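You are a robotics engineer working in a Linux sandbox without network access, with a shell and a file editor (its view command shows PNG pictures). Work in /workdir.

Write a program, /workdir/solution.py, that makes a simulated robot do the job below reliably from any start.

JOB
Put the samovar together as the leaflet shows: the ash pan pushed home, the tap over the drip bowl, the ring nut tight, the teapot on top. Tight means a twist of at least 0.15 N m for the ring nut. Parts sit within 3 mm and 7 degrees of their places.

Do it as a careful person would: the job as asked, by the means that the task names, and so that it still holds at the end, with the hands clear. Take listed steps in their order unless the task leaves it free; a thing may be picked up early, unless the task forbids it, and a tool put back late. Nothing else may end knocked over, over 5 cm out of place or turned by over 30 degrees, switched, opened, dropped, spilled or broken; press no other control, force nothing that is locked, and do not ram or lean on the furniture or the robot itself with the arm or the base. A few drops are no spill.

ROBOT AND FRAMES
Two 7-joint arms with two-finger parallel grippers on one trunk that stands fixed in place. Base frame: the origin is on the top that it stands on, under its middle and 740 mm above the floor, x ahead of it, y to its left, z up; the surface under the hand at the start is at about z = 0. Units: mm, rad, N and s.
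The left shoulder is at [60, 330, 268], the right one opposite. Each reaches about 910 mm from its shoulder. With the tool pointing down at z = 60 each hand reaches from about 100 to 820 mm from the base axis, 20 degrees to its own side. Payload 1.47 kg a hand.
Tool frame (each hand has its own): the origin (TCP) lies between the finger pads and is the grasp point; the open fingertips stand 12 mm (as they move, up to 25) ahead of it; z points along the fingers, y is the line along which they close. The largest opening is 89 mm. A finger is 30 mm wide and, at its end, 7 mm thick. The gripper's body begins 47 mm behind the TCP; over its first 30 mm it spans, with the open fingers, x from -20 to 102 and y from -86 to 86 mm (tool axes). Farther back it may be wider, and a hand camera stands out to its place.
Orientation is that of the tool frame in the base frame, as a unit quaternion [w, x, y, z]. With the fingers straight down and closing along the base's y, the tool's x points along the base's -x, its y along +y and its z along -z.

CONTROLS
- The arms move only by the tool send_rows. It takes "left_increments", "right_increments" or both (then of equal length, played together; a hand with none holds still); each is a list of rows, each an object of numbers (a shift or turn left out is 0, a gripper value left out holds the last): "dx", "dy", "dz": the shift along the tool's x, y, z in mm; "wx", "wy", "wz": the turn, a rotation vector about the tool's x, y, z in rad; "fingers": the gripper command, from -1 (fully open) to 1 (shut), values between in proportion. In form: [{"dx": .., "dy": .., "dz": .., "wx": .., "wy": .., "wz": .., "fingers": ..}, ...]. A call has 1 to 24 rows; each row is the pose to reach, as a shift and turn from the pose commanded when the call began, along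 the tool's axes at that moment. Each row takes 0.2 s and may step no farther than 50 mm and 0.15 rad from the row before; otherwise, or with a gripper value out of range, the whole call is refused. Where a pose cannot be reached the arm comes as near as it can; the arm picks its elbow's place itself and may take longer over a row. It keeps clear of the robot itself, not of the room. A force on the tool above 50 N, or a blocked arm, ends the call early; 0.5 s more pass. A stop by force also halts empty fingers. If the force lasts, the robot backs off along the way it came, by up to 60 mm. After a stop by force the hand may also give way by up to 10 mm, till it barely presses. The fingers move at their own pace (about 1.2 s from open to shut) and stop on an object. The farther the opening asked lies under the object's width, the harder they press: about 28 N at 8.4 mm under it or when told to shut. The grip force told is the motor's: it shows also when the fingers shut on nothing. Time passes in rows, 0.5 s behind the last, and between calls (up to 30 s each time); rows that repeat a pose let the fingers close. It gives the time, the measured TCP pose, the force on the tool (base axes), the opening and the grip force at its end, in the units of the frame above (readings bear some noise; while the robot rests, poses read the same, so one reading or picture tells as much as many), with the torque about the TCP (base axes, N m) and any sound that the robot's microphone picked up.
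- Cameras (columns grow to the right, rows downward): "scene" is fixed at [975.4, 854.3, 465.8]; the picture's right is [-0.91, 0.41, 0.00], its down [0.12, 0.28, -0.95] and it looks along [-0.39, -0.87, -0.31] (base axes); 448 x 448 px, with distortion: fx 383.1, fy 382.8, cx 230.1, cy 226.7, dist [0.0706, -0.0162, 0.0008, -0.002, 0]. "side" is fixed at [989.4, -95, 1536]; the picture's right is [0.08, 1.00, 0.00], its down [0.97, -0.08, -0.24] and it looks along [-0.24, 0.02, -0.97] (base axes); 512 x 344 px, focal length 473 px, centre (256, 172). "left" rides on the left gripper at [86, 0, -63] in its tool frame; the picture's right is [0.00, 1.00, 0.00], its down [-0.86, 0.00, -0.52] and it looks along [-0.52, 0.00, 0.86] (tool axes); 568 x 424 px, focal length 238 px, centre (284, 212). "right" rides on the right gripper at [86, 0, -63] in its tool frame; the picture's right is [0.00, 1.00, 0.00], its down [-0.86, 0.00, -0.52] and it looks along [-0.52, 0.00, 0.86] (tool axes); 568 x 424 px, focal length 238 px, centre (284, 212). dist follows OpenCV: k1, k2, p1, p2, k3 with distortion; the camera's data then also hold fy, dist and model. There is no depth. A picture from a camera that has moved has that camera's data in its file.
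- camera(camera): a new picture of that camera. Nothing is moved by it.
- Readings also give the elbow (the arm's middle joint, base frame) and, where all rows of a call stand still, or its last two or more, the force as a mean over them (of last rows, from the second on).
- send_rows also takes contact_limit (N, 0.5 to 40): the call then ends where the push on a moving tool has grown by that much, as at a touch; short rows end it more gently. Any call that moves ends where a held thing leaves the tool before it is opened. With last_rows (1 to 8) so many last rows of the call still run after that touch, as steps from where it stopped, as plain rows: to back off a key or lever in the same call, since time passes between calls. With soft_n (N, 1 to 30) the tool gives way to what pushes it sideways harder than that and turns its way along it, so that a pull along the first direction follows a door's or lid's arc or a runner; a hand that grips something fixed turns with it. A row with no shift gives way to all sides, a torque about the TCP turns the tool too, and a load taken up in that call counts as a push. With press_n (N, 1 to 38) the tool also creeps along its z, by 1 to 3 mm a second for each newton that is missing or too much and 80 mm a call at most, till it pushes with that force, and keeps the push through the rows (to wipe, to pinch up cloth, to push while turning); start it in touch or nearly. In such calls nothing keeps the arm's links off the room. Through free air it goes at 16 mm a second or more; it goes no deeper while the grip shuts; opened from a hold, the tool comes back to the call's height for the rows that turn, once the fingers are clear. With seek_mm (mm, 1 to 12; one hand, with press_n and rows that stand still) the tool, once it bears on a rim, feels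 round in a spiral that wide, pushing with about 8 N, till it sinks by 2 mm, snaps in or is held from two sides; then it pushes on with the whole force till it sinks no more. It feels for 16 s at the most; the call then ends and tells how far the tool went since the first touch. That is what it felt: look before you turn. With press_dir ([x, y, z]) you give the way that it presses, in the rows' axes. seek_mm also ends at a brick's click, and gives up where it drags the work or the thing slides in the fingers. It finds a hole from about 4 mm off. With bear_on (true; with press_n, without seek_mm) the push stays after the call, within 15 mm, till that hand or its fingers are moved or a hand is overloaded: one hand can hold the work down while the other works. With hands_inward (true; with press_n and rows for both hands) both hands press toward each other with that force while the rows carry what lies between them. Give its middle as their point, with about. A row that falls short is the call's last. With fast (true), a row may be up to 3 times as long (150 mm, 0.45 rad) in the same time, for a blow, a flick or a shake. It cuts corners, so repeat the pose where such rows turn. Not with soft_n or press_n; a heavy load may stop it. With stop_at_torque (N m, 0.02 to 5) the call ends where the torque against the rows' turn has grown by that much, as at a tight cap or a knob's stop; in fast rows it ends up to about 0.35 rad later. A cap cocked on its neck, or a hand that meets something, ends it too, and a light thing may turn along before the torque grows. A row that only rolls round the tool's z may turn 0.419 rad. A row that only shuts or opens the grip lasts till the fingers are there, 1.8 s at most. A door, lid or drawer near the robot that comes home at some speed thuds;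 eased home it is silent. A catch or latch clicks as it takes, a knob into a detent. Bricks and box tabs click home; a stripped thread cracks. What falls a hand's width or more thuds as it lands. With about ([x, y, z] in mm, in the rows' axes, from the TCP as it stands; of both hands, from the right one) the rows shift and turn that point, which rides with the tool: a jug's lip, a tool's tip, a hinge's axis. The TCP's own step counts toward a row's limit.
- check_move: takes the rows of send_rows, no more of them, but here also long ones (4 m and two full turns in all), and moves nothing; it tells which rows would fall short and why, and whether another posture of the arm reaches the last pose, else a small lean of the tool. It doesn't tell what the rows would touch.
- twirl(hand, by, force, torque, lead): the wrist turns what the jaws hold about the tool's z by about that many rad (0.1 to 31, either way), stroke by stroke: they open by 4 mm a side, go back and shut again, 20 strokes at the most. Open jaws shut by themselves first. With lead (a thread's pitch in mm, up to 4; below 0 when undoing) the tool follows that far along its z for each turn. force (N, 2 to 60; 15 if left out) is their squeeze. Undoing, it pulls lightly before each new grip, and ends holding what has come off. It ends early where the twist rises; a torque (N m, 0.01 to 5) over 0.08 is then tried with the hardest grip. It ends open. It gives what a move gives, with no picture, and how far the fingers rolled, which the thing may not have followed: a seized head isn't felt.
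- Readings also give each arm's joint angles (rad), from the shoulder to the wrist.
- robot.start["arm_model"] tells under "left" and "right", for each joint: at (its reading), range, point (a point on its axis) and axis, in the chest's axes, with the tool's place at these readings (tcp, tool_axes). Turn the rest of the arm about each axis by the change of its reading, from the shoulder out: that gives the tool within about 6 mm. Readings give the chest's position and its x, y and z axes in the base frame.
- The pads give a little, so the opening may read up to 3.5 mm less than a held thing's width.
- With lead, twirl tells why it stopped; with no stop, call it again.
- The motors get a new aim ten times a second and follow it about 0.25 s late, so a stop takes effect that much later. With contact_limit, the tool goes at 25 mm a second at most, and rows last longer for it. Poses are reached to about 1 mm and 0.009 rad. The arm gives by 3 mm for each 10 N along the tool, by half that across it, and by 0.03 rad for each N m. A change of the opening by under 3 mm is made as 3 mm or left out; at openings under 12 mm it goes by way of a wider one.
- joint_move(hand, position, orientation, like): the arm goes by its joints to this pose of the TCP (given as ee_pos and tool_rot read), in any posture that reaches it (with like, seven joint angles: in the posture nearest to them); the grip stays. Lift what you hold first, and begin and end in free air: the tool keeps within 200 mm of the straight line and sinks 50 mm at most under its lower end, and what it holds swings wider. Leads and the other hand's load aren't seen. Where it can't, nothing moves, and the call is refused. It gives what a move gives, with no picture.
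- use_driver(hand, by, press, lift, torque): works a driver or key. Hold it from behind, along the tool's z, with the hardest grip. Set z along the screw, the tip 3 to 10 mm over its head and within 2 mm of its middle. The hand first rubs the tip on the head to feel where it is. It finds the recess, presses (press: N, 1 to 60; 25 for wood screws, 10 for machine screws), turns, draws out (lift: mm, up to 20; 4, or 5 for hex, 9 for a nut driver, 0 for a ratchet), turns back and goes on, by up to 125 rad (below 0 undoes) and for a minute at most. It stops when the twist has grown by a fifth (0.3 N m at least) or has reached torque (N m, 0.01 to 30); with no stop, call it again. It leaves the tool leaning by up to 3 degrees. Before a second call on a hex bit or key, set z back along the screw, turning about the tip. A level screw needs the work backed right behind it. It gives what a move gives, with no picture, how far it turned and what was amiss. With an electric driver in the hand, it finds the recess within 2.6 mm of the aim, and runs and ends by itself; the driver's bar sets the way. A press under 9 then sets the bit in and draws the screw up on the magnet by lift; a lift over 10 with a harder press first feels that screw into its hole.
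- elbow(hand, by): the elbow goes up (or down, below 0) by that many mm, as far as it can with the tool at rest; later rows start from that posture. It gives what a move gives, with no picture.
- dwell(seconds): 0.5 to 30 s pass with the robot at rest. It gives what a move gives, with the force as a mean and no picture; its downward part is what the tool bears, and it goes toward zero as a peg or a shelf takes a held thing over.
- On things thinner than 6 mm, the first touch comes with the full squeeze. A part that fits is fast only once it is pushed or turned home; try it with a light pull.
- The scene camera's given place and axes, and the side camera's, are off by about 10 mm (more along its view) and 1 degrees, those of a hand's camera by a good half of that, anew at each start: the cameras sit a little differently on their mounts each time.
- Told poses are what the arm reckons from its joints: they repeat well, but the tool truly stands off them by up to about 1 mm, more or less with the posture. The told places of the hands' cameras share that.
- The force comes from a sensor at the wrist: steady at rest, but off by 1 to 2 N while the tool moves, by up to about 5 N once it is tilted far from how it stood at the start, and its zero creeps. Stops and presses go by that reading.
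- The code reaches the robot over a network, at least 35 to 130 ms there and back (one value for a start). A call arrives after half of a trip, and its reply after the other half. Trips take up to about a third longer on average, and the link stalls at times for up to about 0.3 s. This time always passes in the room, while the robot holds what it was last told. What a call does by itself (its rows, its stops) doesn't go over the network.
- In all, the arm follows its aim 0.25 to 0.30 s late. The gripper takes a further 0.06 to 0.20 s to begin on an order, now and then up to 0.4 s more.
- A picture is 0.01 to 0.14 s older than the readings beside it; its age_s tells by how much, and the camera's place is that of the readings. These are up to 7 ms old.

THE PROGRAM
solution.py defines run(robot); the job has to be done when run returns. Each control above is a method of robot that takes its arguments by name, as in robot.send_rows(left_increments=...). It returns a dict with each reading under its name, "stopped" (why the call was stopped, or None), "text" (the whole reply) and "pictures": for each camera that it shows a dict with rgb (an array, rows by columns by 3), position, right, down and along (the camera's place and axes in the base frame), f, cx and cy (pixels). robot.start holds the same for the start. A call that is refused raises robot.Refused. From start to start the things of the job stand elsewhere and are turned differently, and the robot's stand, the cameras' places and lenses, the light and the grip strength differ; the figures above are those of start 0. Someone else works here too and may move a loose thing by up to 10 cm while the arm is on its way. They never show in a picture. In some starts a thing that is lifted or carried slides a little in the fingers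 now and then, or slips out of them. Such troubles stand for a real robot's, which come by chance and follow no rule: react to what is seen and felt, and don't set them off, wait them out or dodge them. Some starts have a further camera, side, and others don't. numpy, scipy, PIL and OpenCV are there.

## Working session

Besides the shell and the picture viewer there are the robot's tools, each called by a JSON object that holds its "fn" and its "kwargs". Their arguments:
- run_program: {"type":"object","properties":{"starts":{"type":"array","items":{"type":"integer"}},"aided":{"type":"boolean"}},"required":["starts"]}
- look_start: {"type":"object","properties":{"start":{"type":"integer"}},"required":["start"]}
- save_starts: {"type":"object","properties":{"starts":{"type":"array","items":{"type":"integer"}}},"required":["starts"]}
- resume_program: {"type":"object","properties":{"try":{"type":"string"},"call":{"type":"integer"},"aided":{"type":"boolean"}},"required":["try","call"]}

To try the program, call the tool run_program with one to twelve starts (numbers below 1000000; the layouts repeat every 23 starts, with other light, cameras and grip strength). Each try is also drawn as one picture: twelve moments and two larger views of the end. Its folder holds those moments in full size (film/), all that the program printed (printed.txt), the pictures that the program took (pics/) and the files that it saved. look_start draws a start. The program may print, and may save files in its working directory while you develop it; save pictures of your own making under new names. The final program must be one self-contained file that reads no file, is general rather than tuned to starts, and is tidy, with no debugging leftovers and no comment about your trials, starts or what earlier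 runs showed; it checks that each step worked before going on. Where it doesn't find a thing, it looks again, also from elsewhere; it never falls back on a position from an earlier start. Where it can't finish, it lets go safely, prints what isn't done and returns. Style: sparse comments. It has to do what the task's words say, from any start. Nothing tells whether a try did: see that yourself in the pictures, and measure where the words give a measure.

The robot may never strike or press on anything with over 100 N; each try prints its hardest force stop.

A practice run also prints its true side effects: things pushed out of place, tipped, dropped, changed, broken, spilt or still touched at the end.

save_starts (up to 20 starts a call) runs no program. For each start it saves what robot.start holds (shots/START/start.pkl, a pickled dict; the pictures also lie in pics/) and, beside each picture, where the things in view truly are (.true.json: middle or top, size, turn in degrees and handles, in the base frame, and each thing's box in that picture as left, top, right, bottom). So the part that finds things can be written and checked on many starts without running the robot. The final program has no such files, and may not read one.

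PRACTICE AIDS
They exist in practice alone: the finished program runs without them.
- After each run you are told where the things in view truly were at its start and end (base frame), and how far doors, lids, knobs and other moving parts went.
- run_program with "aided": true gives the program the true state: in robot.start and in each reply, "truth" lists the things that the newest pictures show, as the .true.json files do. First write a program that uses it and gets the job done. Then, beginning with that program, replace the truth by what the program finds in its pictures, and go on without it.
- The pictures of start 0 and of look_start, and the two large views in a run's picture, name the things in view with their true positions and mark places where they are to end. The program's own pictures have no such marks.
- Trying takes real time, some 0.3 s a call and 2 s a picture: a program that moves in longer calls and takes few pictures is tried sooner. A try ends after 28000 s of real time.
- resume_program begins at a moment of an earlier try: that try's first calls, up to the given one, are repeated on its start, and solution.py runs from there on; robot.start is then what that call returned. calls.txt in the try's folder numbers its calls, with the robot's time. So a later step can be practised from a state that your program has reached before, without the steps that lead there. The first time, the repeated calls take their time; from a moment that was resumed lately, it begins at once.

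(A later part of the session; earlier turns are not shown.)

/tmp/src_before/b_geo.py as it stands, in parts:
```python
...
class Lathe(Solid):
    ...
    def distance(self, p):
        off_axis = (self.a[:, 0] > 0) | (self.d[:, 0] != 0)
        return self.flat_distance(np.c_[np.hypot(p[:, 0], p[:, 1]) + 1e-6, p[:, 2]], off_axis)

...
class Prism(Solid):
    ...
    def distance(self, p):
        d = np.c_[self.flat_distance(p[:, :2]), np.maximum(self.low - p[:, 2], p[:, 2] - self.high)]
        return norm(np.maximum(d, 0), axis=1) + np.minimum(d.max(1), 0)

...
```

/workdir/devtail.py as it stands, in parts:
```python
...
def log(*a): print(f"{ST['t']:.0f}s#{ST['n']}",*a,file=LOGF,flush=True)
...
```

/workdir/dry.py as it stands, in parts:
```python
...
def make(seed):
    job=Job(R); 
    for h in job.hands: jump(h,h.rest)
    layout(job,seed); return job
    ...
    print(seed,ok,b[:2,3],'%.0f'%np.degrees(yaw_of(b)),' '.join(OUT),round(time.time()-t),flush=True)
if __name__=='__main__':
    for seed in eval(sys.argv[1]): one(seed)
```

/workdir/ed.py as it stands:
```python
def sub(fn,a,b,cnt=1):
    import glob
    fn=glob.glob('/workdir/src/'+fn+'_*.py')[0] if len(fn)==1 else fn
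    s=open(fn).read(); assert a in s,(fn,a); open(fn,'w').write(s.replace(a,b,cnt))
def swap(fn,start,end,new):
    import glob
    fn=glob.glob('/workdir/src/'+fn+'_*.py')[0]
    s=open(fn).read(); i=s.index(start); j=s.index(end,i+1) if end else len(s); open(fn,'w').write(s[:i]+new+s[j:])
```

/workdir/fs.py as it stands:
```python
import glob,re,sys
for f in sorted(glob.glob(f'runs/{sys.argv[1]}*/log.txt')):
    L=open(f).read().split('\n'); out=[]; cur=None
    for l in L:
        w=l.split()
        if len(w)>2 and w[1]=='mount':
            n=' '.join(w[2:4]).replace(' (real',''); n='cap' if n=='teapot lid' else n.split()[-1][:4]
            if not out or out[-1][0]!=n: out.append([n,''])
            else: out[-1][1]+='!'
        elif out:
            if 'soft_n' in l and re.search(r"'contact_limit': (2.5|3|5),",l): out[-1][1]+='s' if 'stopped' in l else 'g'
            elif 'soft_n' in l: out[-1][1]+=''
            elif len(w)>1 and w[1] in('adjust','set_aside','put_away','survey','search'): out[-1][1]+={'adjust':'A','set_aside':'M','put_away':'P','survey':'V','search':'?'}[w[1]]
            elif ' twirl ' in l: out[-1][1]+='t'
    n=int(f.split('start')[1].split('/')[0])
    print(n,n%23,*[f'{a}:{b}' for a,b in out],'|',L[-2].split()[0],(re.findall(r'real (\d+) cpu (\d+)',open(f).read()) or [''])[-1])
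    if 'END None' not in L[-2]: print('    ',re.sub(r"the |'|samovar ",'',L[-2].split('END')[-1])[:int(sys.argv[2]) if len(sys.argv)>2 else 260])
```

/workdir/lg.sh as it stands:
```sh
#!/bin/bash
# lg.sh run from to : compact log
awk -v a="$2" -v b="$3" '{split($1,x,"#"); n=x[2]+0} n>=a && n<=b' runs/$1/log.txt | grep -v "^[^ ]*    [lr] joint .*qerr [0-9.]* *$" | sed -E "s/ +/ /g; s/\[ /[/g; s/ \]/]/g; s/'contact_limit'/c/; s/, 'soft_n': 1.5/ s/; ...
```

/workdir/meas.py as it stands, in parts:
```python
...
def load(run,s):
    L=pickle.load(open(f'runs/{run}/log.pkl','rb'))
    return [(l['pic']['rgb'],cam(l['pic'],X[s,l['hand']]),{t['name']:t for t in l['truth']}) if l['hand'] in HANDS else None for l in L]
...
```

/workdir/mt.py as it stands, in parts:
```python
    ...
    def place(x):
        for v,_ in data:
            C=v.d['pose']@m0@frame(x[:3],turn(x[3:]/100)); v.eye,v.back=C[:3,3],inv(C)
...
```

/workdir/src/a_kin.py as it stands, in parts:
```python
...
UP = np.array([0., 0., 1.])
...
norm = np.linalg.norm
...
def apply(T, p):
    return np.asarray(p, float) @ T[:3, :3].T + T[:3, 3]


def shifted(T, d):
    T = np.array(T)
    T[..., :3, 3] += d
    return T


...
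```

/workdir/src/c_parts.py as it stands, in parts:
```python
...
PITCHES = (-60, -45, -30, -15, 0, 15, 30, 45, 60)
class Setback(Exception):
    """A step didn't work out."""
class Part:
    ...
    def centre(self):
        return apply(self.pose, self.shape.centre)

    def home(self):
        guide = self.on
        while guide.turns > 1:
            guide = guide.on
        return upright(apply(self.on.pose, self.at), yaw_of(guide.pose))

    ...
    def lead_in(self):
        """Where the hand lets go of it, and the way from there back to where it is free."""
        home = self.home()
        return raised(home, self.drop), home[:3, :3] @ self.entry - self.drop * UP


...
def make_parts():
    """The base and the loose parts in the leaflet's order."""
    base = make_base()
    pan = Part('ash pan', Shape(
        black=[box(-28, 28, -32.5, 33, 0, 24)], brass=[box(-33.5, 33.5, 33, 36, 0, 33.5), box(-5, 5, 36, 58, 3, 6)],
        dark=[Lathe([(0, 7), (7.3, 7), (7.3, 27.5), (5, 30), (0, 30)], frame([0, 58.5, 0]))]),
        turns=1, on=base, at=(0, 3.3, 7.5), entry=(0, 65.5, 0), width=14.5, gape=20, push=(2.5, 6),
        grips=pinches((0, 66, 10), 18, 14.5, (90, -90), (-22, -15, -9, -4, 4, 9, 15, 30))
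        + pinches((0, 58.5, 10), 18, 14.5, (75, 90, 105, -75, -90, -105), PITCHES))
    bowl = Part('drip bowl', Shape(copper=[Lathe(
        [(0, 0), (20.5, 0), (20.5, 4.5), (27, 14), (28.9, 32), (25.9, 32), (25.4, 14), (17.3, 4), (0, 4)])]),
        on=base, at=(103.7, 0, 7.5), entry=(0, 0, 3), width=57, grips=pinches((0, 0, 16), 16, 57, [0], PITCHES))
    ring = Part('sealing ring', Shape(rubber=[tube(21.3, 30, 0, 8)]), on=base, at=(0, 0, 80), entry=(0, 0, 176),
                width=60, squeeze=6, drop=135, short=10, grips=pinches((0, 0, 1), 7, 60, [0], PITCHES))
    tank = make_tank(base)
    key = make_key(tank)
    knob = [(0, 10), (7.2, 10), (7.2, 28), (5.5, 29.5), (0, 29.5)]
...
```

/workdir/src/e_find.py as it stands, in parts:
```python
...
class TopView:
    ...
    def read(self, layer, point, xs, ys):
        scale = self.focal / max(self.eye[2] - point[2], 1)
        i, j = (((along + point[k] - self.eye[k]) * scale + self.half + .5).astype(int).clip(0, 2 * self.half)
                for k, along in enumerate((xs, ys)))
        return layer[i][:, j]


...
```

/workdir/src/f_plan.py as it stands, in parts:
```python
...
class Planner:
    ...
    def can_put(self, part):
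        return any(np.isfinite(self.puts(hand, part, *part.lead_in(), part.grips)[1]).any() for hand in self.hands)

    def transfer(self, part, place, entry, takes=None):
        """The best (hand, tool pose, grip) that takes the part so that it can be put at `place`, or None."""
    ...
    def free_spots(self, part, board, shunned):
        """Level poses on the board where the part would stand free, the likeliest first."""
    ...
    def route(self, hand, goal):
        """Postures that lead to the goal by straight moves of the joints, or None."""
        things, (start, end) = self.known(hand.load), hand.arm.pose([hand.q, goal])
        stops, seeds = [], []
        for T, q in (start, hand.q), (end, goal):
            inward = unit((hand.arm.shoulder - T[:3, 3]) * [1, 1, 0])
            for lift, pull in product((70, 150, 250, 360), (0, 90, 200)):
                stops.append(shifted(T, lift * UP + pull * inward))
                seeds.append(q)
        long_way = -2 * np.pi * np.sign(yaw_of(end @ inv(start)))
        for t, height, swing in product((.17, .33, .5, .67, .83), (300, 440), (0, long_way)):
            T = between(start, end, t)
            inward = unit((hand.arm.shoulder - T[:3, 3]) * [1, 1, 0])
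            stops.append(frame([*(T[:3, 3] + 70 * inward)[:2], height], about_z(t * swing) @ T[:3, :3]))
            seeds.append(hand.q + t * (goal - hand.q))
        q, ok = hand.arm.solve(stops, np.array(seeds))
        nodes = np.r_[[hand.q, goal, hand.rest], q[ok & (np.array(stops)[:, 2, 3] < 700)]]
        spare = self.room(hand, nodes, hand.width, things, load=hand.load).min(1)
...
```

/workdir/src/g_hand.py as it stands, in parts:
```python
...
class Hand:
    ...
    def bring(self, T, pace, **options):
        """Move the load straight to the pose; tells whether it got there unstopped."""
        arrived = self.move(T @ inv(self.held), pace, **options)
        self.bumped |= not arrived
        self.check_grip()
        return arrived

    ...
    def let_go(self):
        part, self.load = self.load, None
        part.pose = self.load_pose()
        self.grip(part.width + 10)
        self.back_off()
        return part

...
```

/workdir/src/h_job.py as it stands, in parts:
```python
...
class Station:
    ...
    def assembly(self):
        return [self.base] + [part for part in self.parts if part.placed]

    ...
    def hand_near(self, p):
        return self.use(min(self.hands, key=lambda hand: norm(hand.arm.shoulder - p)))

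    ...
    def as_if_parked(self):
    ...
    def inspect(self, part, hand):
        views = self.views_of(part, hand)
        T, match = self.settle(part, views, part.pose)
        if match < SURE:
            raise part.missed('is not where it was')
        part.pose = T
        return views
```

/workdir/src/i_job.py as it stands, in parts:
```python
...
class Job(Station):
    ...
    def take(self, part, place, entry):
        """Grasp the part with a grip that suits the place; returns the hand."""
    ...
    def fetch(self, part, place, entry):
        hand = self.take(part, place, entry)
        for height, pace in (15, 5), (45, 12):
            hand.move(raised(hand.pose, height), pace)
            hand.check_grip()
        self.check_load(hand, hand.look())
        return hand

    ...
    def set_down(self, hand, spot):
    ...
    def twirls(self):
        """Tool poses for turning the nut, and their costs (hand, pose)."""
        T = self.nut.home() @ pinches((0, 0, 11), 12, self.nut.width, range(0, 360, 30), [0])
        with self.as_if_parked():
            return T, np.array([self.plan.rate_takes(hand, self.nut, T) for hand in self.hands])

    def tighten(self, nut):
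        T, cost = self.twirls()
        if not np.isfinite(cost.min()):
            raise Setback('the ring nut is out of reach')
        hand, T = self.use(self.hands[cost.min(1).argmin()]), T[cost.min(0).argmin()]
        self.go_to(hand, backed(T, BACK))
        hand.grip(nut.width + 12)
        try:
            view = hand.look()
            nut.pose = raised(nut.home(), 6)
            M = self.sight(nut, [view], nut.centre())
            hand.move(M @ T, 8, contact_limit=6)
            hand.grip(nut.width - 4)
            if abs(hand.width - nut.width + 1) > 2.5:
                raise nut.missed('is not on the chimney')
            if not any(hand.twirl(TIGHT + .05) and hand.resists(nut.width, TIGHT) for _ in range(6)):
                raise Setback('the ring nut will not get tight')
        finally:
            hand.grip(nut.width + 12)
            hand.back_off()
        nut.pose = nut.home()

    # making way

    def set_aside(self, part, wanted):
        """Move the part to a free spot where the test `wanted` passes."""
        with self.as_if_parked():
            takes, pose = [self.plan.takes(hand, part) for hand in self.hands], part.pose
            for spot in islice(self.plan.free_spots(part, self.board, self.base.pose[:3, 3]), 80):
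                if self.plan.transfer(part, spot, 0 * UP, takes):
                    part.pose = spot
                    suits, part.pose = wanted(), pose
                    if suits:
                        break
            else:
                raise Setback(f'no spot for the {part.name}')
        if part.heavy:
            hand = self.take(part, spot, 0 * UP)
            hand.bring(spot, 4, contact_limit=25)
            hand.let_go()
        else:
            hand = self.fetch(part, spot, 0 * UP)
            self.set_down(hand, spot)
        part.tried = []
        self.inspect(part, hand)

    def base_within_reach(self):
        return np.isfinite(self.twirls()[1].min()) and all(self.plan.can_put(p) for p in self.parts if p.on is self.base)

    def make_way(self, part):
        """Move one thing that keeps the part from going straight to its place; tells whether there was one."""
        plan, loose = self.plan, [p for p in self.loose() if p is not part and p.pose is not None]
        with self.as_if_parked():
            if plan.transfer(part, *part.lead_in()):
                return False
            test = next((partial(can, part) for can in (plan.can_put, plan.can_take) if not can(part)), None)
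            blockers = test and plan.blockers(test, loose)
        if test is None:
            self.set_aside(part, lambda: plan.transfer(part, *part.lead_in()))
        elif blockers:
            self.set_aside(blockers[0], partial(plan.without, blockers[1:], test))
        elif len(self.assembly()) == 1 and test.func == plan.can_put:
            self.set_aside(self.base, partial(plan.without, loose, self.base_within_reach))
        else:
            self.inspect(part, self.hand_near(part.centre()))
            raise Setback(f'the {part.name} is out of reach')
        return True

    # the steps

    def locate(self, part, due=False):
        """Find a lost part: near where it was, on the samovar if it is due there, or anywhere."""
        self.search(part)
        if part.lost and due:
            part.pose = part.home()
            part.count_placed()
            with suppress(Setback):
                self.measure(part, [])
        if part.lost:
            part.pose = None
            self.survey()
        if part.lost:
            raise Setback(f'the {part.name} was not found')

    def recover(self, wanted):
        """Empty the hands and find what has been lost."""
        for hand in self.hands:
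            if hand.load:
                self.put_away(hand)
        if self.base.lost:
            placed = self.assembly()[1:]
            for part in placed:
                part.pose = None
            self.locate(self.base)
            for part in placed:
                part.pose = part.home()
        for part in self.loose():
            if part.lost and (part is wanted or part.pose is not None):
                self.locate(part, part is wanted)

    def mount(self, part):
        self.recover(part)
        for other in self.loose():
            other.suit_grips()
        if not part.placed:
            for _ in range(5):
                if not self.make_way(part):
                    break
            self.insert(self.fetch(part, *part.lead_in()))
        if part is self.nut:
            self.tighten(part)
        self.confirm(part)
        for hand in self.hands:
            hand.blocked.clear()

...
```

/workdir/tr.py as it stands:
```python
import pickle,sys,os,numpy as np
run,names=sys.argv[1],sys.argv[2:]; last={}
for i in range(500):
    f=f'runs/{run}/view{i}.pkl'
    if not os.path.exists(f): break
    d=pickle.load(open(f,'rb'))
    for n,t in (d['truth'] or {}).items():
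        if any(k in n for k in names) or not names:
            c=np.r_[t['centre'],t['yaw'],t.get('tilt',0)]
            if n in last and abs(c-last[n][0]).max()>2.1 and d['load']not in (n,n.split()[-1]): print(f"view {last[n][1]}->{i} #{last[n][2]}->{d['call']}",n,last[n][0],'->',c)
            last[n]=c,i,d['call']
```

```bash
cd /workdir; python3 fs.py 020 400; for d in runs/020_*; do grep -h "MEASURED" $d/log.txt | sed -E 's/ +/ /g' | cut -c1-150 | grep -E "False"; done; grep -h "MEASURED tap key" runs/020_start5025/log.txt; python3 tr.py 020_start5025 "tap key"; wc -l o1.txt; grep -E "FAIL|<|unreach|views" o1.txt | cut -c1-220
```

```text
5018 4 pan:g bowl:g ring:g tank:!P key:g lid:g nut:gtt crow:!?g teap:g infu:g cap:g | 870s#459 ('3161', '212')
      [158:tank cannot be put with this grip, 323:crown slipped out]
5021 7 pan:g bowl:s ring:g tank: key:g lid:g nut:gtt crow:g teap:g infu:g cap:g | 782s#415 ('3019', '182')
5025 11 pan:g bowl:!?s ring:g tank: key:g lid:!?g nut:gtt crow:g teap:g infu:g cap:g | 888s#461 ('3213', '210')
      [88:drip bowl slipped out, 250:tank lid slipped out]
5026 12 pan:g bowl:s ring:g tank: key:g lid:g nut:gtt crow:g teap:g infu:g cap:g | 785s#401 ('2931', '192')
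5027 13 pan:g bowl:s ring:g tank: key:g lid:!!?g nut:gtt crow:g teap:g infu:g cap:g | 824s#429 ('3185', '185')
      [213:grip missed tank lid, 217:tank lid is not where it was]
5030 16 pan:Mg bowl:s ring:g tank: key:g lid:g nut:gtt crow:g teap:!?gAg infu:g cap:g | 886s#476 ('3402', '219')
      [352:teapot is not where it was]
5031 17 pan:Mg bowl:s ring:g tank: key:g lid:g nut:gtt crow:g teap:gAg infu:g cap:g | 856s#459 ('3239', '193')
5035 21 pan:g bowl:!?g ring:g tank: key:g lid:g nut:gtt crow:g teap:g infu:g cap:g | 819s#434 ('2957', '179')
      [94:drip bowl slipped out]
299s#158 MEASURED sealing ring False [-1.4 -0.6 3.2] ang 3.0 true [-0.8 0.2 0. ] 0 err [-0.4 0.2 3.2] tilt 3.0/0
747s#388 MEASURED teapot False [ 1.9 1.1 -0.1] ang 0.1 true [ 2. 2. -0.5] 0 err [-0.2 -0.8 0.2] tilt 0.0/0 yaw -0.4
758s#394 MEASURED teapot False [1.9 1. 0.1] ang 0.3 true [ 2. 2. -0.5] 0 err [-0.3 -0.5 0.3] tilt 0.2/0 yaw -0.2
699s#368 MEASURED teapot False [ 2.7 1.2 -0.4] ang 0.5 true [ 2. 2. -0.5] 0 err [ 0.6 -1.9 -0.1] tilt 0.1/0 yaw 0.1
716s#375 MEASURED teapot False [2.8 0.8 0.1] ang 0.5 true [ 2. 2. -0.5] 0 err [ 0.3 -1.6 0.4] tilt 0.2/0 yaw 0.1
428s#233    MEASURED tap key True [-0.   0.3 -0. ] ang 0.6 true [-0.3 -0.4  0. ] 1 err [-1.2  0.7 -0.3] tilt 0.1/1 yaw -0.0
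view 62->63 #221->230 tap key [ 601. -175.  182.   89.    1.] -> [ 601. -176.  149.   89.    1.]
view 85->86 #319->331 tap key [ 601. -176.  149.   89.    1.] -> [ 601. -177.  149.   99.    1.]
72 o1.txt
26 ok [ 601. -125.] 0 <tap key: no clear way for the arm> <teapot: no clear way for the arm> 62
32 FAIL [ 601. -175.] 0 M:bowl <tap key: no clear way for the arm> <tap key: no clear way for the arm> <tap key: no clear way for the arm> 48
33 FAIL [ 716. -143.] 63 M:bowl <ring nut: the ring nut is out of reach> <ring nut: the ring nut is out of reach> <ring nut: the ring nut is out of reach> 22
39 FAIL [557. -58.] -169 M:tank M:pan <teapot: the teapot is out of reach> <teapot: the teapot is out of reach> <teapot: the teapot is out of reach> 36
43 FAIL [436. -97.] 33 M:pan unreach unreach <samovar tank: no clear way for the arm> unreach unreach unreach views0:samovar tank <samovar tank: the samovar tank is not where it was> views0:samovar tank <samovar tank: th
73 FAIL [ 667. -130.] 164 M:tank M:key M:tank M:tank M:tank <ash pan: no grip for the ash pan> M:tank M:tank M:tank M:tank M:tank <ash pan: no grip for the ash pan> M:tank M:tank M:tank M:tank M:tank <ash pan: no grip fo
82 FAIL [702. 236.] -115 M:base M:tank <ash pan: no spot for the samovar tank> M:tank <ash pan: no spot for the samovar tank> M:tank <ash pan: no spot for the samovar tank> 38
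```

```bash
cd /workdir; awk '{split($1,x,"#"); n=x[2]+0} n>=305 && n<=334' runs/020_start5025/log.txt | sed -E "s/ +/ /g; s/\[ /[/g; s/ \]/]/g" | cut -c1-200; python3 - <<'E'
import pickle
for i in range(78,90):
    d=pickle.load(open(f'runs/020_start5025/view{i}.pkl','rb')); t=d['truth']
    print(i,d['call'],d['hand'],d['pose'][:3,3].round(),d['load'],[(t[k]['centre'],t[k]['yaw']) for k in ('tap key','samovar tank') if k in t])
E
```

```text
553s#305 r joint at [499.6 -175.4 387.3] F [-0.2 -0.4 -1.] w 54.4 28.2 qerr 0.07 
554s#306 r joint at [500.1 -174.9 316.1] F [-0.2 -0.6 -1.] w 54.4 27.7 qerr 0.07 
555s#307 r send_ [-0.1 0.2 -0.5] {'contact_limit': 8} at [499.9 -174.8 316.9] F [0. -0.3 -1.3] w 54.4 28.2 
555s#308 held ring nut 83 [500.3 -174.2 290.2] err [0.3 0.7 0.2] tilt 0.4/0 
555s#308 sight m=0.60 [-0.2 0.7 0.] yaw -0.1 err [-0.8 0.5 -0.] tilt 0.0/0 yaw -0.5
557s#309 r send_ [0.1 -0.2 14.2] {'contact_limit': 8} at [500. -175.2 302.4] F [-0.2 0. -1.1] w 54.4 28.5 
557s#310 held ring nut 84 [500.5 -174.7 276.1] err [0.4 1.3 0.1] tilt 0.4/0 
557s#310 sight m=0.60 [-0.3 0.6 0.2] yaw -0.2 err [-0.8 0.4 0.2] tilt 0.0/0 yaw -0.6
557s#310 feed right (real 2139 cpu 171)
559s#311 r send_ [0.1 -0.4 5.1] {'contact_limit': 5} at [499.8 -174.4 297.9] F [-0.4 -0.3 -1.3] w 54.4 27.8 
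561s#312 r send_ [0.1 0.1 12.] {'contact_limit': 5, 'soft_n': 1.5} at [500.3 -174.7 285.2] F [-0.4 -0.5 -1.5] w 54.4 27.4 
563s#313 r send_ [0.2 0.2 27.7] {'contact_limit': 6, 'soft_n': 1.5} at [500.2 -174.8 266.9] F [-0.1 -0.5 0.3] w 54.1 28.0 stopped in row 3 (right hand): the force on the tool changed by as much as was
564s#314 r send_ [0 0 0] at [500.3 -174.8 266.9] F [0.1 -0.5 0.4] w 65.6 0.0 
566s#315 r send_ [-0. -0. -25.] at [500.1 -174.5 292.4] F [-0.1 -0.1 -0.1] w 65.6 0.1 
568s#316 r send_ [-0.1 -0. -45.] at [500.8 -175.2 336.8] F [-0.1 -0.6 0.] w 65.6 0.0 
568s#316 tighten ring nut (real 2166 cpu 172)
569s#317 r joint at [500.6 -175.2 336.1] F [-0.3 0.3 -0.3] w 65.6 0.2 qerr 0.07 
570s#318 r send_ [0 0 0] at [500.7 -175. 336.2] F [-0.4 0.3 -0.3] w 68.7 0.0 
570s#319 sight m=0.64 [0. 1. -0.] yaw -0.2 err [-0.5 0.6 -0.] tilt 0.0/0 yaw -0.6
574s#320 r send_ [0.5 -0.6 69.4] {'contact_limit': 6} at [500.2 -174.4 266.6] F [-0.4 -0.1 0.3] w 68.7 0.0 
576s#321 r send_ [0 0 0] at [499.9 -174.2 267.5] F [-0.1 -0.3 0.2] w 56.1 16.3 
616s#322 r twirl {'by': 12, 'force': 20, 'torque': 0.25, 'lead': 3} at [500.2 -174.8 263.8] F [0.1 -0.1 -0.2] w 70.4 0.1 
616s#322 TEXT [0.0, -0.02, 0.01] 0]] | fingers rolled: 12.008 | strokes: 5
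662s#323 r twirl {'by': 12, 'force': 20, 'torque': 0.25, 'lead': 3} at [500.1 -175. 260.9] F [-0.3 -0.5 0.1] w 70.7 0.0 the twist at the wrist rose to the torque asked for 
662s#323 TEXT [0.06, -0.06, 0.0] 0]] | fingers rolled: 7.034 | strokes: 5 | stopped: the twist at the wrist rose to the torque asked for
664s#324 r send_ [0 0 0] at [500.1 -175. 260.9] F [0.1 -0.3 0.] w 54.1 24.9 
664s#325 r send_ [0 0 0] {'stop_at_torque': 0.2} at [500. -175.1 260.9] F [0.2 -0.2 0.1] w 54.1 24.7 stopped in row 2 (right hand): the torque grew by the amount asked; the commanded pose is now the m
664s#325 TEXT [0.04, -0.16, -0.1] 0]] | stopped in row 2 (right hand): the torque grew by the amount asked; the commanded pose is now the measured one
666s#326 r send_ [0 0 0] at [500. -175.1 260.8] F [-0.2 -0.4 0.1] w 63.6 0.0 
667s#327 r send_ [0 0 0] at [500. -175.1 260.8] F [-0.1 -0.5 0.] w 67.7 0.1 
668s#328 r send_ [0. 0. -25.] at [499.9 -175.1 285.8] F [-0.5 -0.2 -0.4] w 67.7 0.1 
670s#329 r send_ [0.1 0. -45.] at [500.6 -175. 331.5] F [-0.1 -0.2 0.] w 67.7 0.1 
670s#329 measure ring nut (real 2591 cpu 172)
672s#330 r joint at [487.7 -197.4 336.4] F [-0.5 -0.6 -0.7] w 67.7 0.0 qerr 0.11 
674s#332 r joint at [429.7 -215.6 295.4] F [-0.2 -0.7 0.1] w 67.7 0.1 qerr 0.00 
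674s#333 sight m=0.59 [0.1 0.4 -0.1] yaw -0.2 err [-0.3 0. -0.1] tilt 0.0/0 yaw -0.6
674s#333 fit ring nut [86, 87] m=0.75 [500.3 -174.6 233.6] err [0.3 0.5 -0.4] tilt 0.0/0
674s#333 fit ring nut [86, 87] m=0.76 [500.3 -174.7 233.3] err [0.4 0.4 -0.8] tilt 0.4/0
674s#333 MEASURED ring nut True [-0.1 -0.1 -0.3] ang 0.1 true [-0.8 -0. 0.] 0 err [0.3 0.5 -0.3] tilt 0.1/0
674s#333 mount crown (real 2604 cpu 174)
674s#333 take crown (real 2605 cpu 175)
674s#333 inspect crown right (real 2606 cpu 175)
679s#334 r joint at [503.7 -607.2 208.] F [-0.3 -0.1 -0.2] w 67.7 0.0 qerr 0.02 
78 289 right [ 413. -224.  324.] None [([601.0, -176.0, 149.0], 89.0), ([523.0, -175.0, 159.0], 89.0)]
79 291 right [ 581. -488.  114.] None [([601.0, -176.0, 149.0], 89.0), ([523.0, -175.0, 159.0], 89.0)]
80 294 right [ 532. -459.   73.] None [([601.0, -176.0, 149.0], 89.0), ([523.0, -175.0, 159.0], 89.0)]
81 298 right [ 604. -501.  108.] None [([601.0, -176.0, 149.0], 89.0), ([523.0, -175.0, 159.0], 89.0)]
82 304 right [ 603. -502.   99.] ring nut [([601.0, -176.0, 149.0], 89.0), ([523.0, -175.0, 159.0], 89.0)]
83 308 right [ 500. -175.  317.] ring nut [([601.0, -176.0, 149.0], 89.0), ([523.0, -175.0, 159.0], 89.0)]
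84 310 right [ 500. -175.  303.] ring nut [([601.0, -176.0, 149.0], 89.0), ([523.0, -175.0, 159.0], 89.0)]
85 319 right [ 501. -175.  336.] None [([601.0, -176.0, 149.0], 89.0), ([523.0, -175.0, 159.0], 89.0)]
86 331 right [ 488. -197.  336.] None [([601.0, -177.0, 149.0], 99.0), ([523.0, -175.0, 159.0], 89.0)]
87 333 right [ 430. -216.  296.] None [([601.0, -177.0, 149.0], 99.0), ([523.0, -175.0, 159.0], 89.0)]
88 336 right [ 503. -608.  138.] None [([601.0, -177.0, 149.0], 99.0), ([523.0, -175.0, 159.0], 89.0)]
89 338 right [ 525. -610.  140.] None [([601.0, -177.0, 149.0], 99.0), ([523.0, -175.0, 159.0], 89.0)]
```

```bash
cd /workdir; cat > kh.py <<'E'
import glob,pickle,sys,re
for d in sorted(sum([glob.glob(f'runs/{r}_*') for r in sys.argv[1:]],[])):
    vs=sorted((pickle.load(open(f,'rb')) for f in glob.glob(d+'/view*.pkl')),key=lambda v:v['call'])
    L=open(d+'/log.txt').read()
    steps=[(int(a),b) for a,b in re.findall(r'#(\d+) ((?:mount|tighten) [a-z ]+) \(',L)]
    last=None; out=[]
    for v in vs:
        t=v['truth'] or {}
        if 'tap key' in t and 'samovar tank' in t and t['tap key']['centre'][2]==149:
            s=((t['tap key']['yaw']-t['samovar tank']['yaw']+90)%180-90,t['samovar tank']['yaw'])
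            if s!=last: out.append(f"{[b for a,b in steps if a<v['call']][-1].replace('mount ','')}#{v['call']}:{s[0]:.0f}/{s[1]:.0f}"); last=s
    print(d[5:],*out)
E
python3 kh.py 010 015 016 017 020
```

```text
010_start2070
010_start2071
010_start2073 tap key#207:-1/92 tank lid#225:0/92
010_start2075 tap key#206:1/91
010_start2077 tap key#349:0/90
010_start2079
010_start2080 tap key#178:2/91 tank lid#218:1/91 tighten ring nut#267:2/91
010_start2084
010_start2088 tap key#342:1/-122 tighten ring nut#443:0/-121
010_start2089
010_start2090 tap key#212:2/90 tighten ring nut#306:3/90
010_start2092 tap key#199:-3/90 tank lid#228:-4/91 tighten ring nut#270:-4/90
015_start3013 tap key#208:0/91
015_start3017
015_start3022 tap key#188:-1/90 tank lid#205:0/90
016_start4003
016_start4007
016_start4008 tap key#239:0/86 tighten ring nut#314:1/86
016_start4010 tap key#237:0/89
016_start4016
016_start4017 tap key#249:0/88
016_start4020
016_start4021
017_start5015 tap key#252:-4/89
017_start5017 tap key#214:-3/92 teapot#351:-4/92
017_start5024 tap key#236:3/91 tighten ring nut#311:3/90
017_start5028 tap key#234:0/-83
017_start5032 tap key#287:-1/57 tank lid#318:0/57
017_start5033 tap key#253:1/-101 tighten ring nut#329:3/-102 infuser#425:4/-102
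017_start5034 tap key#261:1/89
017_start5036 tap key#221:0/91
020_start5018 tap key#226:-2/91
020_start5021 tap key#204:0/88
020_start5025 tap key#230:0/89 tighten ring nut#331:10/89
020_start5026 tap key#198:-1/91 tighten ring nut#274:0/91
020_start5027 tap key#197:-1/91 tank lid#254:-2/91 crown#329:-3/91
020_start5030 tap key#237:-2/90 tank lid#254:-1/90 tank lid#268:1/90 tighten ring nut#313:1/91
020_start5031 tap key#224:0/90
020_start5035 tap key#229:0/90
```

```bash
cd /workdir; for r in 017_start5015 017_start5017 017_start5024 020_start5018 020_start5030; do echo $r; awk '/mount tap key/{f=1} /mount tank lid/{f=0} f' runs/$r/log.txt | grep -E "held|sight|MEASURED" | sed -E "s/ +/ /g; s/\[ /[/g; s/ \]/]/g" | cut -c1-150; done
```

```text
017_start5015
395s#237 held tap key 65 [661.8 -327.4 72.1] err [0.1 0.8 -0.9] tilt 0.7/1 yaw 0.5 
400s#241 held tap key 66 [652.4 -124.8 168.7] err [0.3 0.7 -0.3] tilt 1.2/1 yaw 0.4 
400s#241 sight m=0.48 [-0.3 0.2 -0.] yaw 0.3 err [1.5 0.3 -0.2] tilt 0.1/0 yaw 0.4
402s#243 held tap key 67 [650.8 -124.9 154.5] err [0.8 0.9 -0.5] tilt 0.5/0 yaw 0.4 
402s#243 sight m=0.48 [-0.3 0.6 -0.] yaw 0.5 err [1.5 0.5 -0.2] tilt 0.1/0 yaw 0.5
418s#255 sight m=0.46 [-0.3 -0. 0.] yaw 0.1 err [1.6 0.4 -0.2] tilt 0.1/0 yaw 0.1
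418s#255 MEASURED tap key True [-0.3 0.5 -0.1] ang 3.5 true [0.3 -0.6 0.] 1 err [0.6 1.8 -0.1] tilt 0.0/1 yaw 0.6
017_start5017
384s#199 held tap key 56 [726.1 -115.5 72.5] err [0.4 -0.2 -0.5] tilt 0.9/1 yaw 0.5 
388s#203 held tap key 57 [651.8 -133.1 168.4] err [-0.2 0.5 -0.6] tilt 1.4/0 yaw -0.2 
388s#203 sight m=0.47 [0.4 1.5 0.1] yaw 0.3 err [0.4 0.5 0.5] tilt 0.1/0 yaw 0.5
390s#205 held tap key 58 [651.2 -131.6 155.3] err [0.1 0.4 -0.7] tilt 0.2/2 yaw -0.1 
390s#205 sight m=0.47 [0.5 1.6 0.] yaw 0.4 err [0.6 0.5 0.3] tilt 0.0/0 yaw 0.6
408s#217 sight m=0.48 [0.5 1.7 0.] yaw 0.6 err [0.6 0.4 0.4] tilt 0.1/0 yaw -0.2
408s#217 MEASURED tap key True [-0.1 0.2 0.] ang 3.0 true [0.3 0.3 0.] 1 err [-0.3 0. 0.3] tilt 0.0/1 yaw -0.2
017_start5024
407s#221 held tap key 58 [621.3 -584.1 72.4] err [0.2 0.6 -0.6] tilt 0.8/0 yaw -0.7 
411s#225 held tap key 59 [602.1 -174.2 169.8] err [0.1 1. -0.2] tilt 0.4/0 yaw -0.0 
411s#225 sight m=0.45 [-0.4 1. -0.] yaw 0.6 err [0.1 0.2 -0.3] tilt 0.3/0 yaw -0.3
413s#227 held tap key 60 [600.4 -173.8 154.5] err [0.4 1.3 -0.5] tilt 0.1/1 yaw -0.5 
413s#227 sight m=0.45 [-0.3 0.9 0.] yaw 0.6 err [0.1 0.2 -0.3] tilt 0.3/0 yaw -0.2
430s#239 sight m=0.47 [-0. 1.1 0.1] yaw 0.4 err [0.5 0.7 -0.2] tilt 0.3/0 yaw -0.5
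430s#239 MEASURED tap key True [-0.3 -0.1 -0.2] ang 3.7 true [-0.8 -1.3 0.] 1 err [0.5 1.1 -0.4] tilt 0.0/1 yaw 0.2
020_start5018
393s#211 held tap key 56 [688.3 -35.1 72.2] err [0.1 -0.1 -0.8] tilt 0.2/0 yaw -0.2 
397s#215 held tap key 57 [602.1 -73.3 169.4] err [0.2 -0. -0.6] tilt 0.5/0 yaw 0.0 
397s#215 sight m=0.51 [-1.5 0. -0.] yaw 0.0 err [1.2 -0.2 -0.2] tilt 0.2/0 yaw 0.1
399s#217 held tap key 58 [600. -73.5 154.4] err [0. -0.4 0.4] tilt 0.2/1 yaw 0.0 
399s#217 sight m=0.51 [-1.3 -0.1 -0.] yaw 0.1 err [1.4 -0.4 -0.2] tilt 0.2/0 yaw 0.1
414s#229 sight m=0.47 [-1.2 0. -0.1] yaw 0.2 err [0.5 -0.4 -0.3] tilt 0.1/0 yaw 0.2
414s#229 MEASURED tap key True [1.1 1.3 0.1] ang 2.0 true [0.7 0.3 0.] 1 err [-0.3 -1. -0.1] tilt 0.0/1 yaw 0.2
020_start5030
397s#221 held tap key 58 [384.9 -76.4 72.7] err [1.2 1. -0.3] tilt 1.1/0 yaw 0.1 
404s#226 held tap key 59 [613.8 -77. 170.1] err [0.8 0.8 0.1] tilt 0.4/1 yaw -0.7 
404s#226 sight m=0.45 [-0. 0.6 0.] yaw 0.4 err [1.2 1.3 0.1] tilt 0.0/0 yaw 0.6
406s#228 held tap key 60 [613. -75.8 154.8] err [0.9 0.9 -0.2] tilt 0.7/1 yaw -0.5 
406s#228 sight m=0.43 [0.1 0.5 0.1] yaw 0.4 err [1.3 1.2 0.2] tilt 0.1/0 yaw 0.6
421s#240 sight m=0.46 [0.2 0.4 0.1] yaw 0.3 err [1.5 1.1 0.1] tilt 0.0/0 yaw 0.6
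421s#240 MEASURED tap key True [-0.4 0.3 -0.1] ang 1.5 true [-0.8 0. 0.] 1 err [1.3 2.2 0.1] tilt 0.1/1 yaw 1.0
```

```bash
cd /workdir; for r in 020_start5030 020_start5031 020_start5026 020_start5027; do echo $r; awk '/mount teapot \(/{f=1} /mount infuser/{f=0} f' runs/$r/log.txt | grep -E "held|sight|MEASURED|soft_n" | sed -E "s/ +/ /g; s/\[ /[/g; s/ \]/]/g; s/send_ //; s/'contact_limit'/c/;s/'soft_n'/s/" | cut -c1-120 | head -9;  python3 tr.py $r "small teapot" | tail -2; done; ./lg.sh 020_start5018 150 160 150 | grep -E "held|SETB"
```

```text
020_start5030
721s#372 held teapot 96 [459.2 166.4 72.] err [0.2 -1.2 0.] tilt 1.1/0 yaw -0.2 
728s#376 held teapot 97 [512.3 -78.4 313.2] err [-0.6 -1.2 0.2] tilt 0.4/1 yaw -0.6 
728s#376 sight m=0.00 [0. 0. 0.] yaw 0.0 err [0.8 0.8 -0.3] tilt 0.1/0
731s#378 held teapot 98 [512.2 -79.2 300.4] err [-0.7 -1. 0.4] tilt 0.3/1 yaw -0.5 
731s#378 sight m=0.00 [0. 0. 0.] yaw 0.0 err [0.8 0.8 -0.3] tilt 0.1/0
737s#380 l [-0.1 0. 12.] {c: 5, s: 1.5} at [514. -11.7 330.4] F [-0.5 1.3 1.5] w 8.8 27.9 
738s#381 l [-0. 0. 2.9] {c: 6, s: 1.5} at [514. -11.5 330.2] F [-1.1 1.9 6.1] w 8.8 27.7 
747s#388 sight m=0.47 [-0.9 -0.6 0.] yaw 0.0 err [-0.1 0.2 -0.3] tilt 0.0/0
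747s#388 MEASURED teapot False [1.9 1.1 -0.1] ang 0.1 true [2. 2. -0.5] 0 err [-0.2 -0.8 0.2] tilt 0.0/0 yaw -0.4
view 65->66 #248->254 small teapot [461. 166.  45. 117.   0.] -> [459. 166.  45. 123.   0.]
view 98->99 #378->386 small teapot [513. -78. 333.  90.   1.] -> [514. -77. 317.  90.   0.]
020_start5031
671s#352 held teapot 91 [479.3 109.8 72.3] err [-0.3 -1.5 0.3] tilt 0.9/0 yaw -0.5 
680s#356 held teapot 92 [551. -75. 313.2] err [-0.9 -1.9 0.2] tilt 0.1/1 yaw -0.5 
680s#356 sight m=0.00 [0. 0. 0.] yaw 0.0 err [0.7 0.1 -0.2] tilt 0.1/0
683s#358 held teapot 93 [550.2 -75.4 299.8] err [-0.7 -1.3 -0.2] tilt 0.3/1 yaw -0.3 
683s#358 sight m=0.00 [0. 0. 0.] yaw 0.0 err [0.7 0.1 -0.2] tilt 0.1/0
689s#360 l [-3.2 0.2 11.6] {c: 5, s: 1.5} at [551.4 -5.1 330.3] F [-0.2 0. 1.1] w 8.7 27.7 
690s#361 l [-0.9 0.1 3.3] {c: 6, s: 1.5} at [551.5 -4.9 330.] F [-0.8 0.7 5.2] w 8.7 28.3 
699s#368 sight m=0.46 [-0.8 -1.1 0.] yaw 0.0 err [-0.1 -1. -0.2] tilt 0.1/0
699s#368 MEASURED teapot False [2.7 1.2 -0.4] ang 0.5 true [2. 2. -0.5] 0 err [0.6 -1.9 -0.1] tilt 0.1/0 yaw 0.1
view 93->94 #358->366 small teapot [551. -74. 333.  90.   1.] -> [552. -73. 317.  90.   0.]
view 97->98 #375->389 small teapot [552. -73. 317.  90.   0.] -> [549. -73. 317.  90.   0.]
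020_start5026
649s#321 held teapot 84 [384.1 91. 71.8] err [1.5 0. -0.2] tilt 0.9/0 yaw 0.5 
655s#325 held teapot 85 [499.6 -124. 313.9] err [-0.3 -1. -0.1] tilt 0.1/0 yaw 0.2 
655s#325 sight m=0.00 [0. 0. 0.] yaw 0.0 err [0.5 0.2 -0.4] tilt 0.0/0
659s#327 held teapot 86 [500.8 -124.8 299.9] err [-0.2 -0.8 -0.1] tilt 0.1/0 yaw 0.2 
659s#327 sight m=0.00 [0. 0. 0.] yaw 0.0 err [0.5 0.2 -0.4] tilt 0.0/0
665s#329 r [-0.2 -0. 12.] {c: 5, s: 1.5} at [501.2 -58.4 330.2] F [-0.7 -0.3 2.] w 8.9 19.6 
666s#330 r [-0.1 -0. 3.3] {c: 6, s: 1.5} at [501.3 -58.3 330.] F [-1.9 0.7 6.8] w 8.9 19.4 
674s#337 sight m=0.53 [-0.5 -0.5 0.] yaw 0.0 err [0. -0.3 -0.4] tilt 0.0/0
674s#337 MEASURED teapot True [0.1 0.8 -0.] ang 0.9 true [0. 2. -0.5] 0 err [0.1 -1.4 0.1] tilt 0.1/0 yaw 0.2
view 86->87 #327->335 small teapot [ 501. -124.  333.   90.    0.] -> [ 500. -123.  317.   89.    0.]
020_start5027
680s#346 held teapot 92 [423.7 -92.4 70.9] err [0.7 -1.9 -0.1] tilt 0.7/0 yaw -0.3 
688s#350 held teapot 93 [551.2 -175.8 313.3] err [0.4 -1.7 0.3] tilt 0.4/1 yaw 0.3 
688s#350 sight m=0.00 [0. 0. 0.] yaw 0.0 err [0.5 -0.1 -0.6] tilt 0.0/0
691s#352 held teapot 94 [551.3 -174.9 298.1] err [0.1 -0.9 0.1] tilt 0.4/1 yaw -0.2 
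691s#352 sight m=0.00 [0. 0. 0.] yaw 0.0 err [0.5 -0.1 -0.6] tilt 0.0/0
697s#354 r [-0.1 -0.1 12.] {c: 5, s: 1.5} at [549.4 -107.8 330.7] F [-0.2 0.4 0.7] w 8.8 27.8 
698s#355 r [-0. -0. 3.2] {c: 6, s: 1.5} at [549.3 -107.3 330.5] F [-0.7 0.7 4.8] w 8.8 27.8 
706s#362 sight m=0.50 [-0.5 -0.6 0.] yaw 0.0 err [0.1 -0.7 -0.6] tilt 0.0/0
706s#362 MEASURED teapot True [-0.1 1. -0.4] ang 0.1 true [0. 2. -0.5] 0 err [0. -1.8 -0.5] tilt 0.1/0 yaw 0.4
view 94->95 #352->360 small teapot [ 551. -174.  331.   91.    1.] -> [ 550. -173.  317.   90.    0.]
290s#158 held tank 43 [444.2 -286.5 73.2] err [3.5 0.3 -1.2] tilt 1.7/2 yaw -1.1 
290s#158 SETBACK insert the tank cannot be put with this grip
294s#160 held tank 44 [446.9 -304.2 41.7] err [2.9 0.5 -0.9] tilt 1.1/1 yaw -0.7 
```

```bash
cd /workdir; pkill -f dry.py; wc -l o1.txt; grep -E "FAIL|<|unreach|views" o1.txt | tail -n +8 | cut -c1-200; cat > dplot.py <<'E'
import sys
exec(open('dry.py').read().split("if __name__")[0])
def plot(job,title=''):
    im=np.full((300,560,3),255,np.uint8); px=lambda p:np.c_[280-p[:,1]*.42+(-40),(900-p[:,0])*.42].astype(np.int32)
    for t in [job.board,job.leaflet,job.stand,job.base]+job.parts:
        if t.pose is None: continue
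        p=px(apply(t.pose,t.shape.skin))
        if t in(job.board,job.leaflet): cv2.polylines(im,[cv2.convexHull(p)],True,(150,150,150)); continue
        for u in p: cv2.circle(im,tuple(map(int,u)),0,(200,120,0) if t is job.base else (0,140,200))
        cv2.putText(im,t.name.split()[-1][:4],tuple(map(int,p.mean(0)-[12,-4])),0,.35,(0,0,0))
    cv2.putText(im,title,(5,14),0,.5,(0,0,200)); return im
if __name__=='__main__':
    ims=[plot(make(s),str(s)) for s in eval(sys.argv[1])]; ims+=[ims[0]*0]*(len(ims)%2)
    cv2.imwrite('v/d.png',np.vstack([np.hstack(ims[i:i+2]) for i in range(0,len(ims),2)]))
E
export OMP_NUM_THREADS=1 OPENBLAS_NUM_THREADS=1; python3 dplot.py "[0,32,39,43,73,82]"
```

```text
75 o1.txt
```

View /workdir/v/d.png

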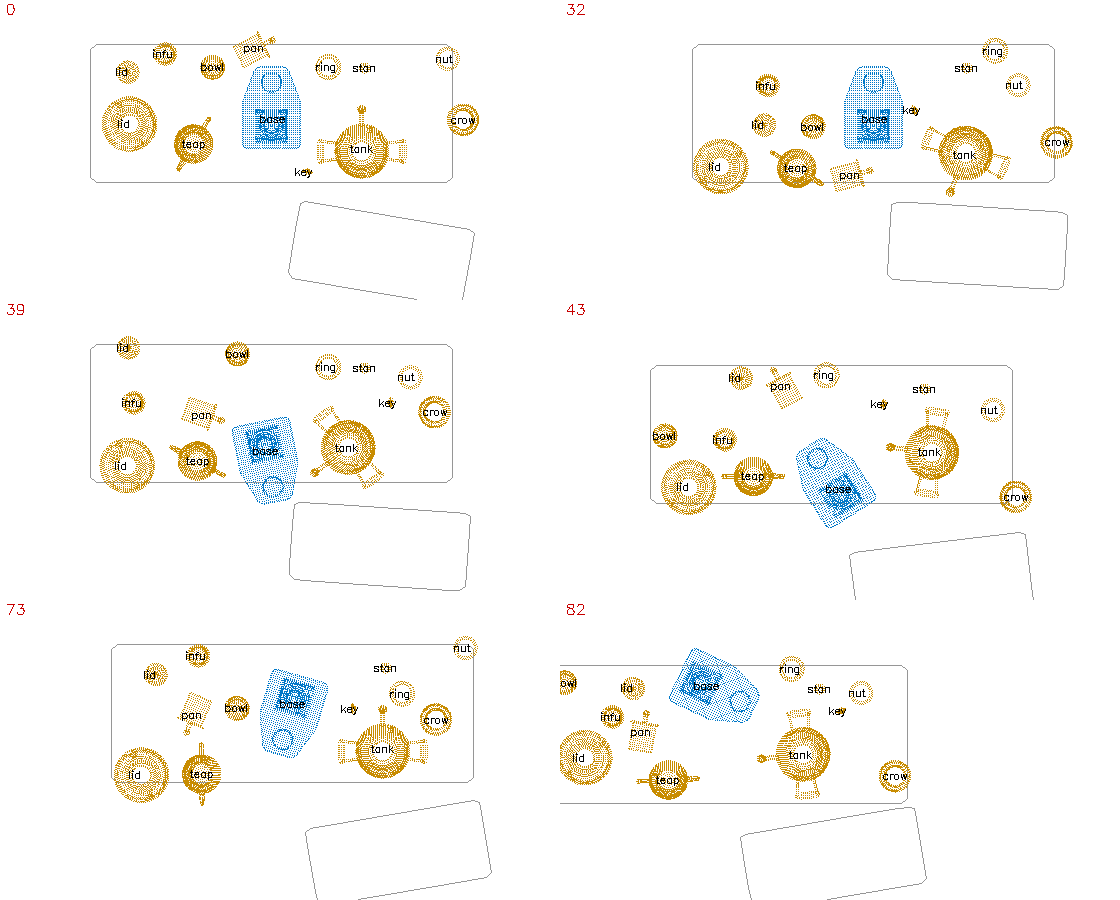

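```bash
cd /workdir; python3 - <<'E'
from ed import *
swap('i','    # making way','    # the steps','''    # making way

    def buildable(self):
        """Whether each part in turn could be put on the base where it stands."""
        poses, passed = [part.pose for part in self.parts], True
        for part in self.parts:
            part.pose = None
        for part in self.parts:
            passed = passed and self.plan.can_put(part) and (part is not self.nut or self.can_twirl())
            part.pose, part.placed = part.home(), True
        for part, pose in zip(self.parts, poses):
            part.pose, part.placed = pose, False
        return passed

    def hindrances(self, part):
        """Things whose moving would help the part to its place, each with the test that its new spot has to pass."""
        plan, loose = self.plan, [p for p in self.loose() if p is not part and p.pose is not None]
        bare, stuck = len(self.assembly()) == 1, part
        test = next((partial(can, part) for can in (plan.can_put, plan.can_take) if not can(part)), None)
        if bare and not self.buildable():
            stuck = self.base
            yield self.base, lambda: plan.can_put(part) and self.buildable()
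            yield self.base, self.buildable
        elif plan.transfer(part, *part.lead_in()):
            return
        elif test is None:
            yield part, lambda: plan.transfer(part, *part.lead_in())
        else:
            blockers = plan.blockers(test, loose)
            for blocker in blockers[::-1]:
                yield blocker, partial(plan.without, [p for p in blockers if p is not blocker], test)
            if bare:
                yield self.base, lambda: test() and self.buildable()
            if not blockers:
                raise Setback(f'the {part.name} is out of reach')
            stuck = blockers[0]
        for other in sorted(loose, key=stuck.distance)[:4]:
            if stuck.distance(other) < 220 and other is not stuck:
                yield other, lambda: stuck.distance(other) > 240
        raise Setback(f'there is no room to move the {stuck.name}')

    def spot_for(self, part, wanted):
        """A free spot that the part can be brought to and where the test `wanted` passes, or None."""
        takes, pose = [self.plan.takes(hand, part) for hand in self.hands], part.pose
        for spot in islice(self.plan.free_spots(part, self.board, self.base.pose[:3, 3]), 80):
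            if self.plan.transfer(part, spot, 0 * UP, takes):
                part.pose = spot
                suits, part.pose = wanted(), pose
                if suits:
                    return spot
        return None

    def set_aside(self, part, spot):
        if part.heavy:
            hand = self.take(part, spot, 0 * UP)
            hand.bring(spot, 4, contact_limit=25)
            hand.let_go()
        else:
            hand = self.fetch(part, spot, 0 * UP)
            self.set_down(hand, spot)
        part.tried = []
        self.inspect(part, hand)

    def make_way(self, part):
        """Move what keeps the part from going straight to its place."""
        for _ in range(6):
            try:
                with self.as_if_parked():
                    moves = ((thing, self.spot_for(thing, wanted)) for thing, wanted in self.hindrances(part))
                    move = next((move for move in moves if move[1] is not None), None)
            except Setback:
                self.inspect(part, self.hand_near(part.centre()))
                raise
            if move is None:
                return
            self.set_aside(*move)

''')
sub('i','''            for _ in range(5):
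                if not self.make_way(part):
                    break
''','''            self.make_way(part)
''')
sub('i','''    def tighten(self, nut):
        T, cost = self.twirls()
        if not np.isfinite(cost.min()):
            raise Setback('the ring nut is out of reach')
''','''    def can_twirl(self):
        return np.isfinite(self.twirls()[1].min())

    def tighten(self, nut):
        if not self.can_twirl():
            raise Setback('the ring nut is out of reach')
        T, cost = self.twirls()
''')
sub('c','''    def home(self):''','''    def distance(self, other):
        return norm((self.centre() - other.centre())[:2])

    def home(self):''')
sub('c',"(75, 90, 105, -75, -90, -105), PITCHES)","np.r_[45:136:15, -135:-44:15], PITCHES)")
sub('f','''            for lift, pull in product((70, 150, 250, 360), (0, 90, 200)):
                stops.append(shifted(T, lift * UP + pull * inward))
                seeds.append(q)
''','''            ways = [lift * UP + pull * inward for lift, pull in product((70, 150, 250, 360), (0, 90, 200))]
            ways += [lift * UP - back * T[:3, 2] for lift, back in product((0, 60, 160), (60, 130))]
            stops += [shifted(T, way) for way in ways]
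            seeds += [q] * len(ways)
''')
E
export OMP_NUM_THREADS=1 OPENBLAS_NUM_THREADS=1; timeout 560 python3 dry.py "[0,3,6,26,32]" > o1.txt 2>&1 & timeout 560 python3 dry.py "[33,39,43,73,82]" > o2.txt 2>&1; wait; cut -c1-400 o1.txt o2.txt
```

```text
0 FAIL [601. -75.] 0 M:teapot <ash pan: the ash pan is out of reach> <ash pan: the ash pan is out of reach> <ash pan: the ash pan is out of reach> 24
3 ok [ 727. -114.] -176 M:base 50
6 ok [551. -75.] 0 <tap key: no clear way for the arm> 56
26 ok [ 601. -125.] 0 <tap key: no clear way for the arm> 66
32 ok [ 601. -175.] 0 M:bowl 68
33 ok [ 716. -143.] 63 M:base M:bowl <tap key: no clear way for the arm> 65
39 FAIL [557. -58.] -169 M:tank M:teapot M:teapot M:teapot M:teapot M:teapot <ash pan: no grip for the ash pan> M:teapot M:teapot M:teapot M:teapot M:teapot M:teapot <ash pan: no grip for the ash pan> M:teapot M:teapot M:teapot M:teapot M:teapot M:teapot <ash pan: no grip for the ash pan> 431
```

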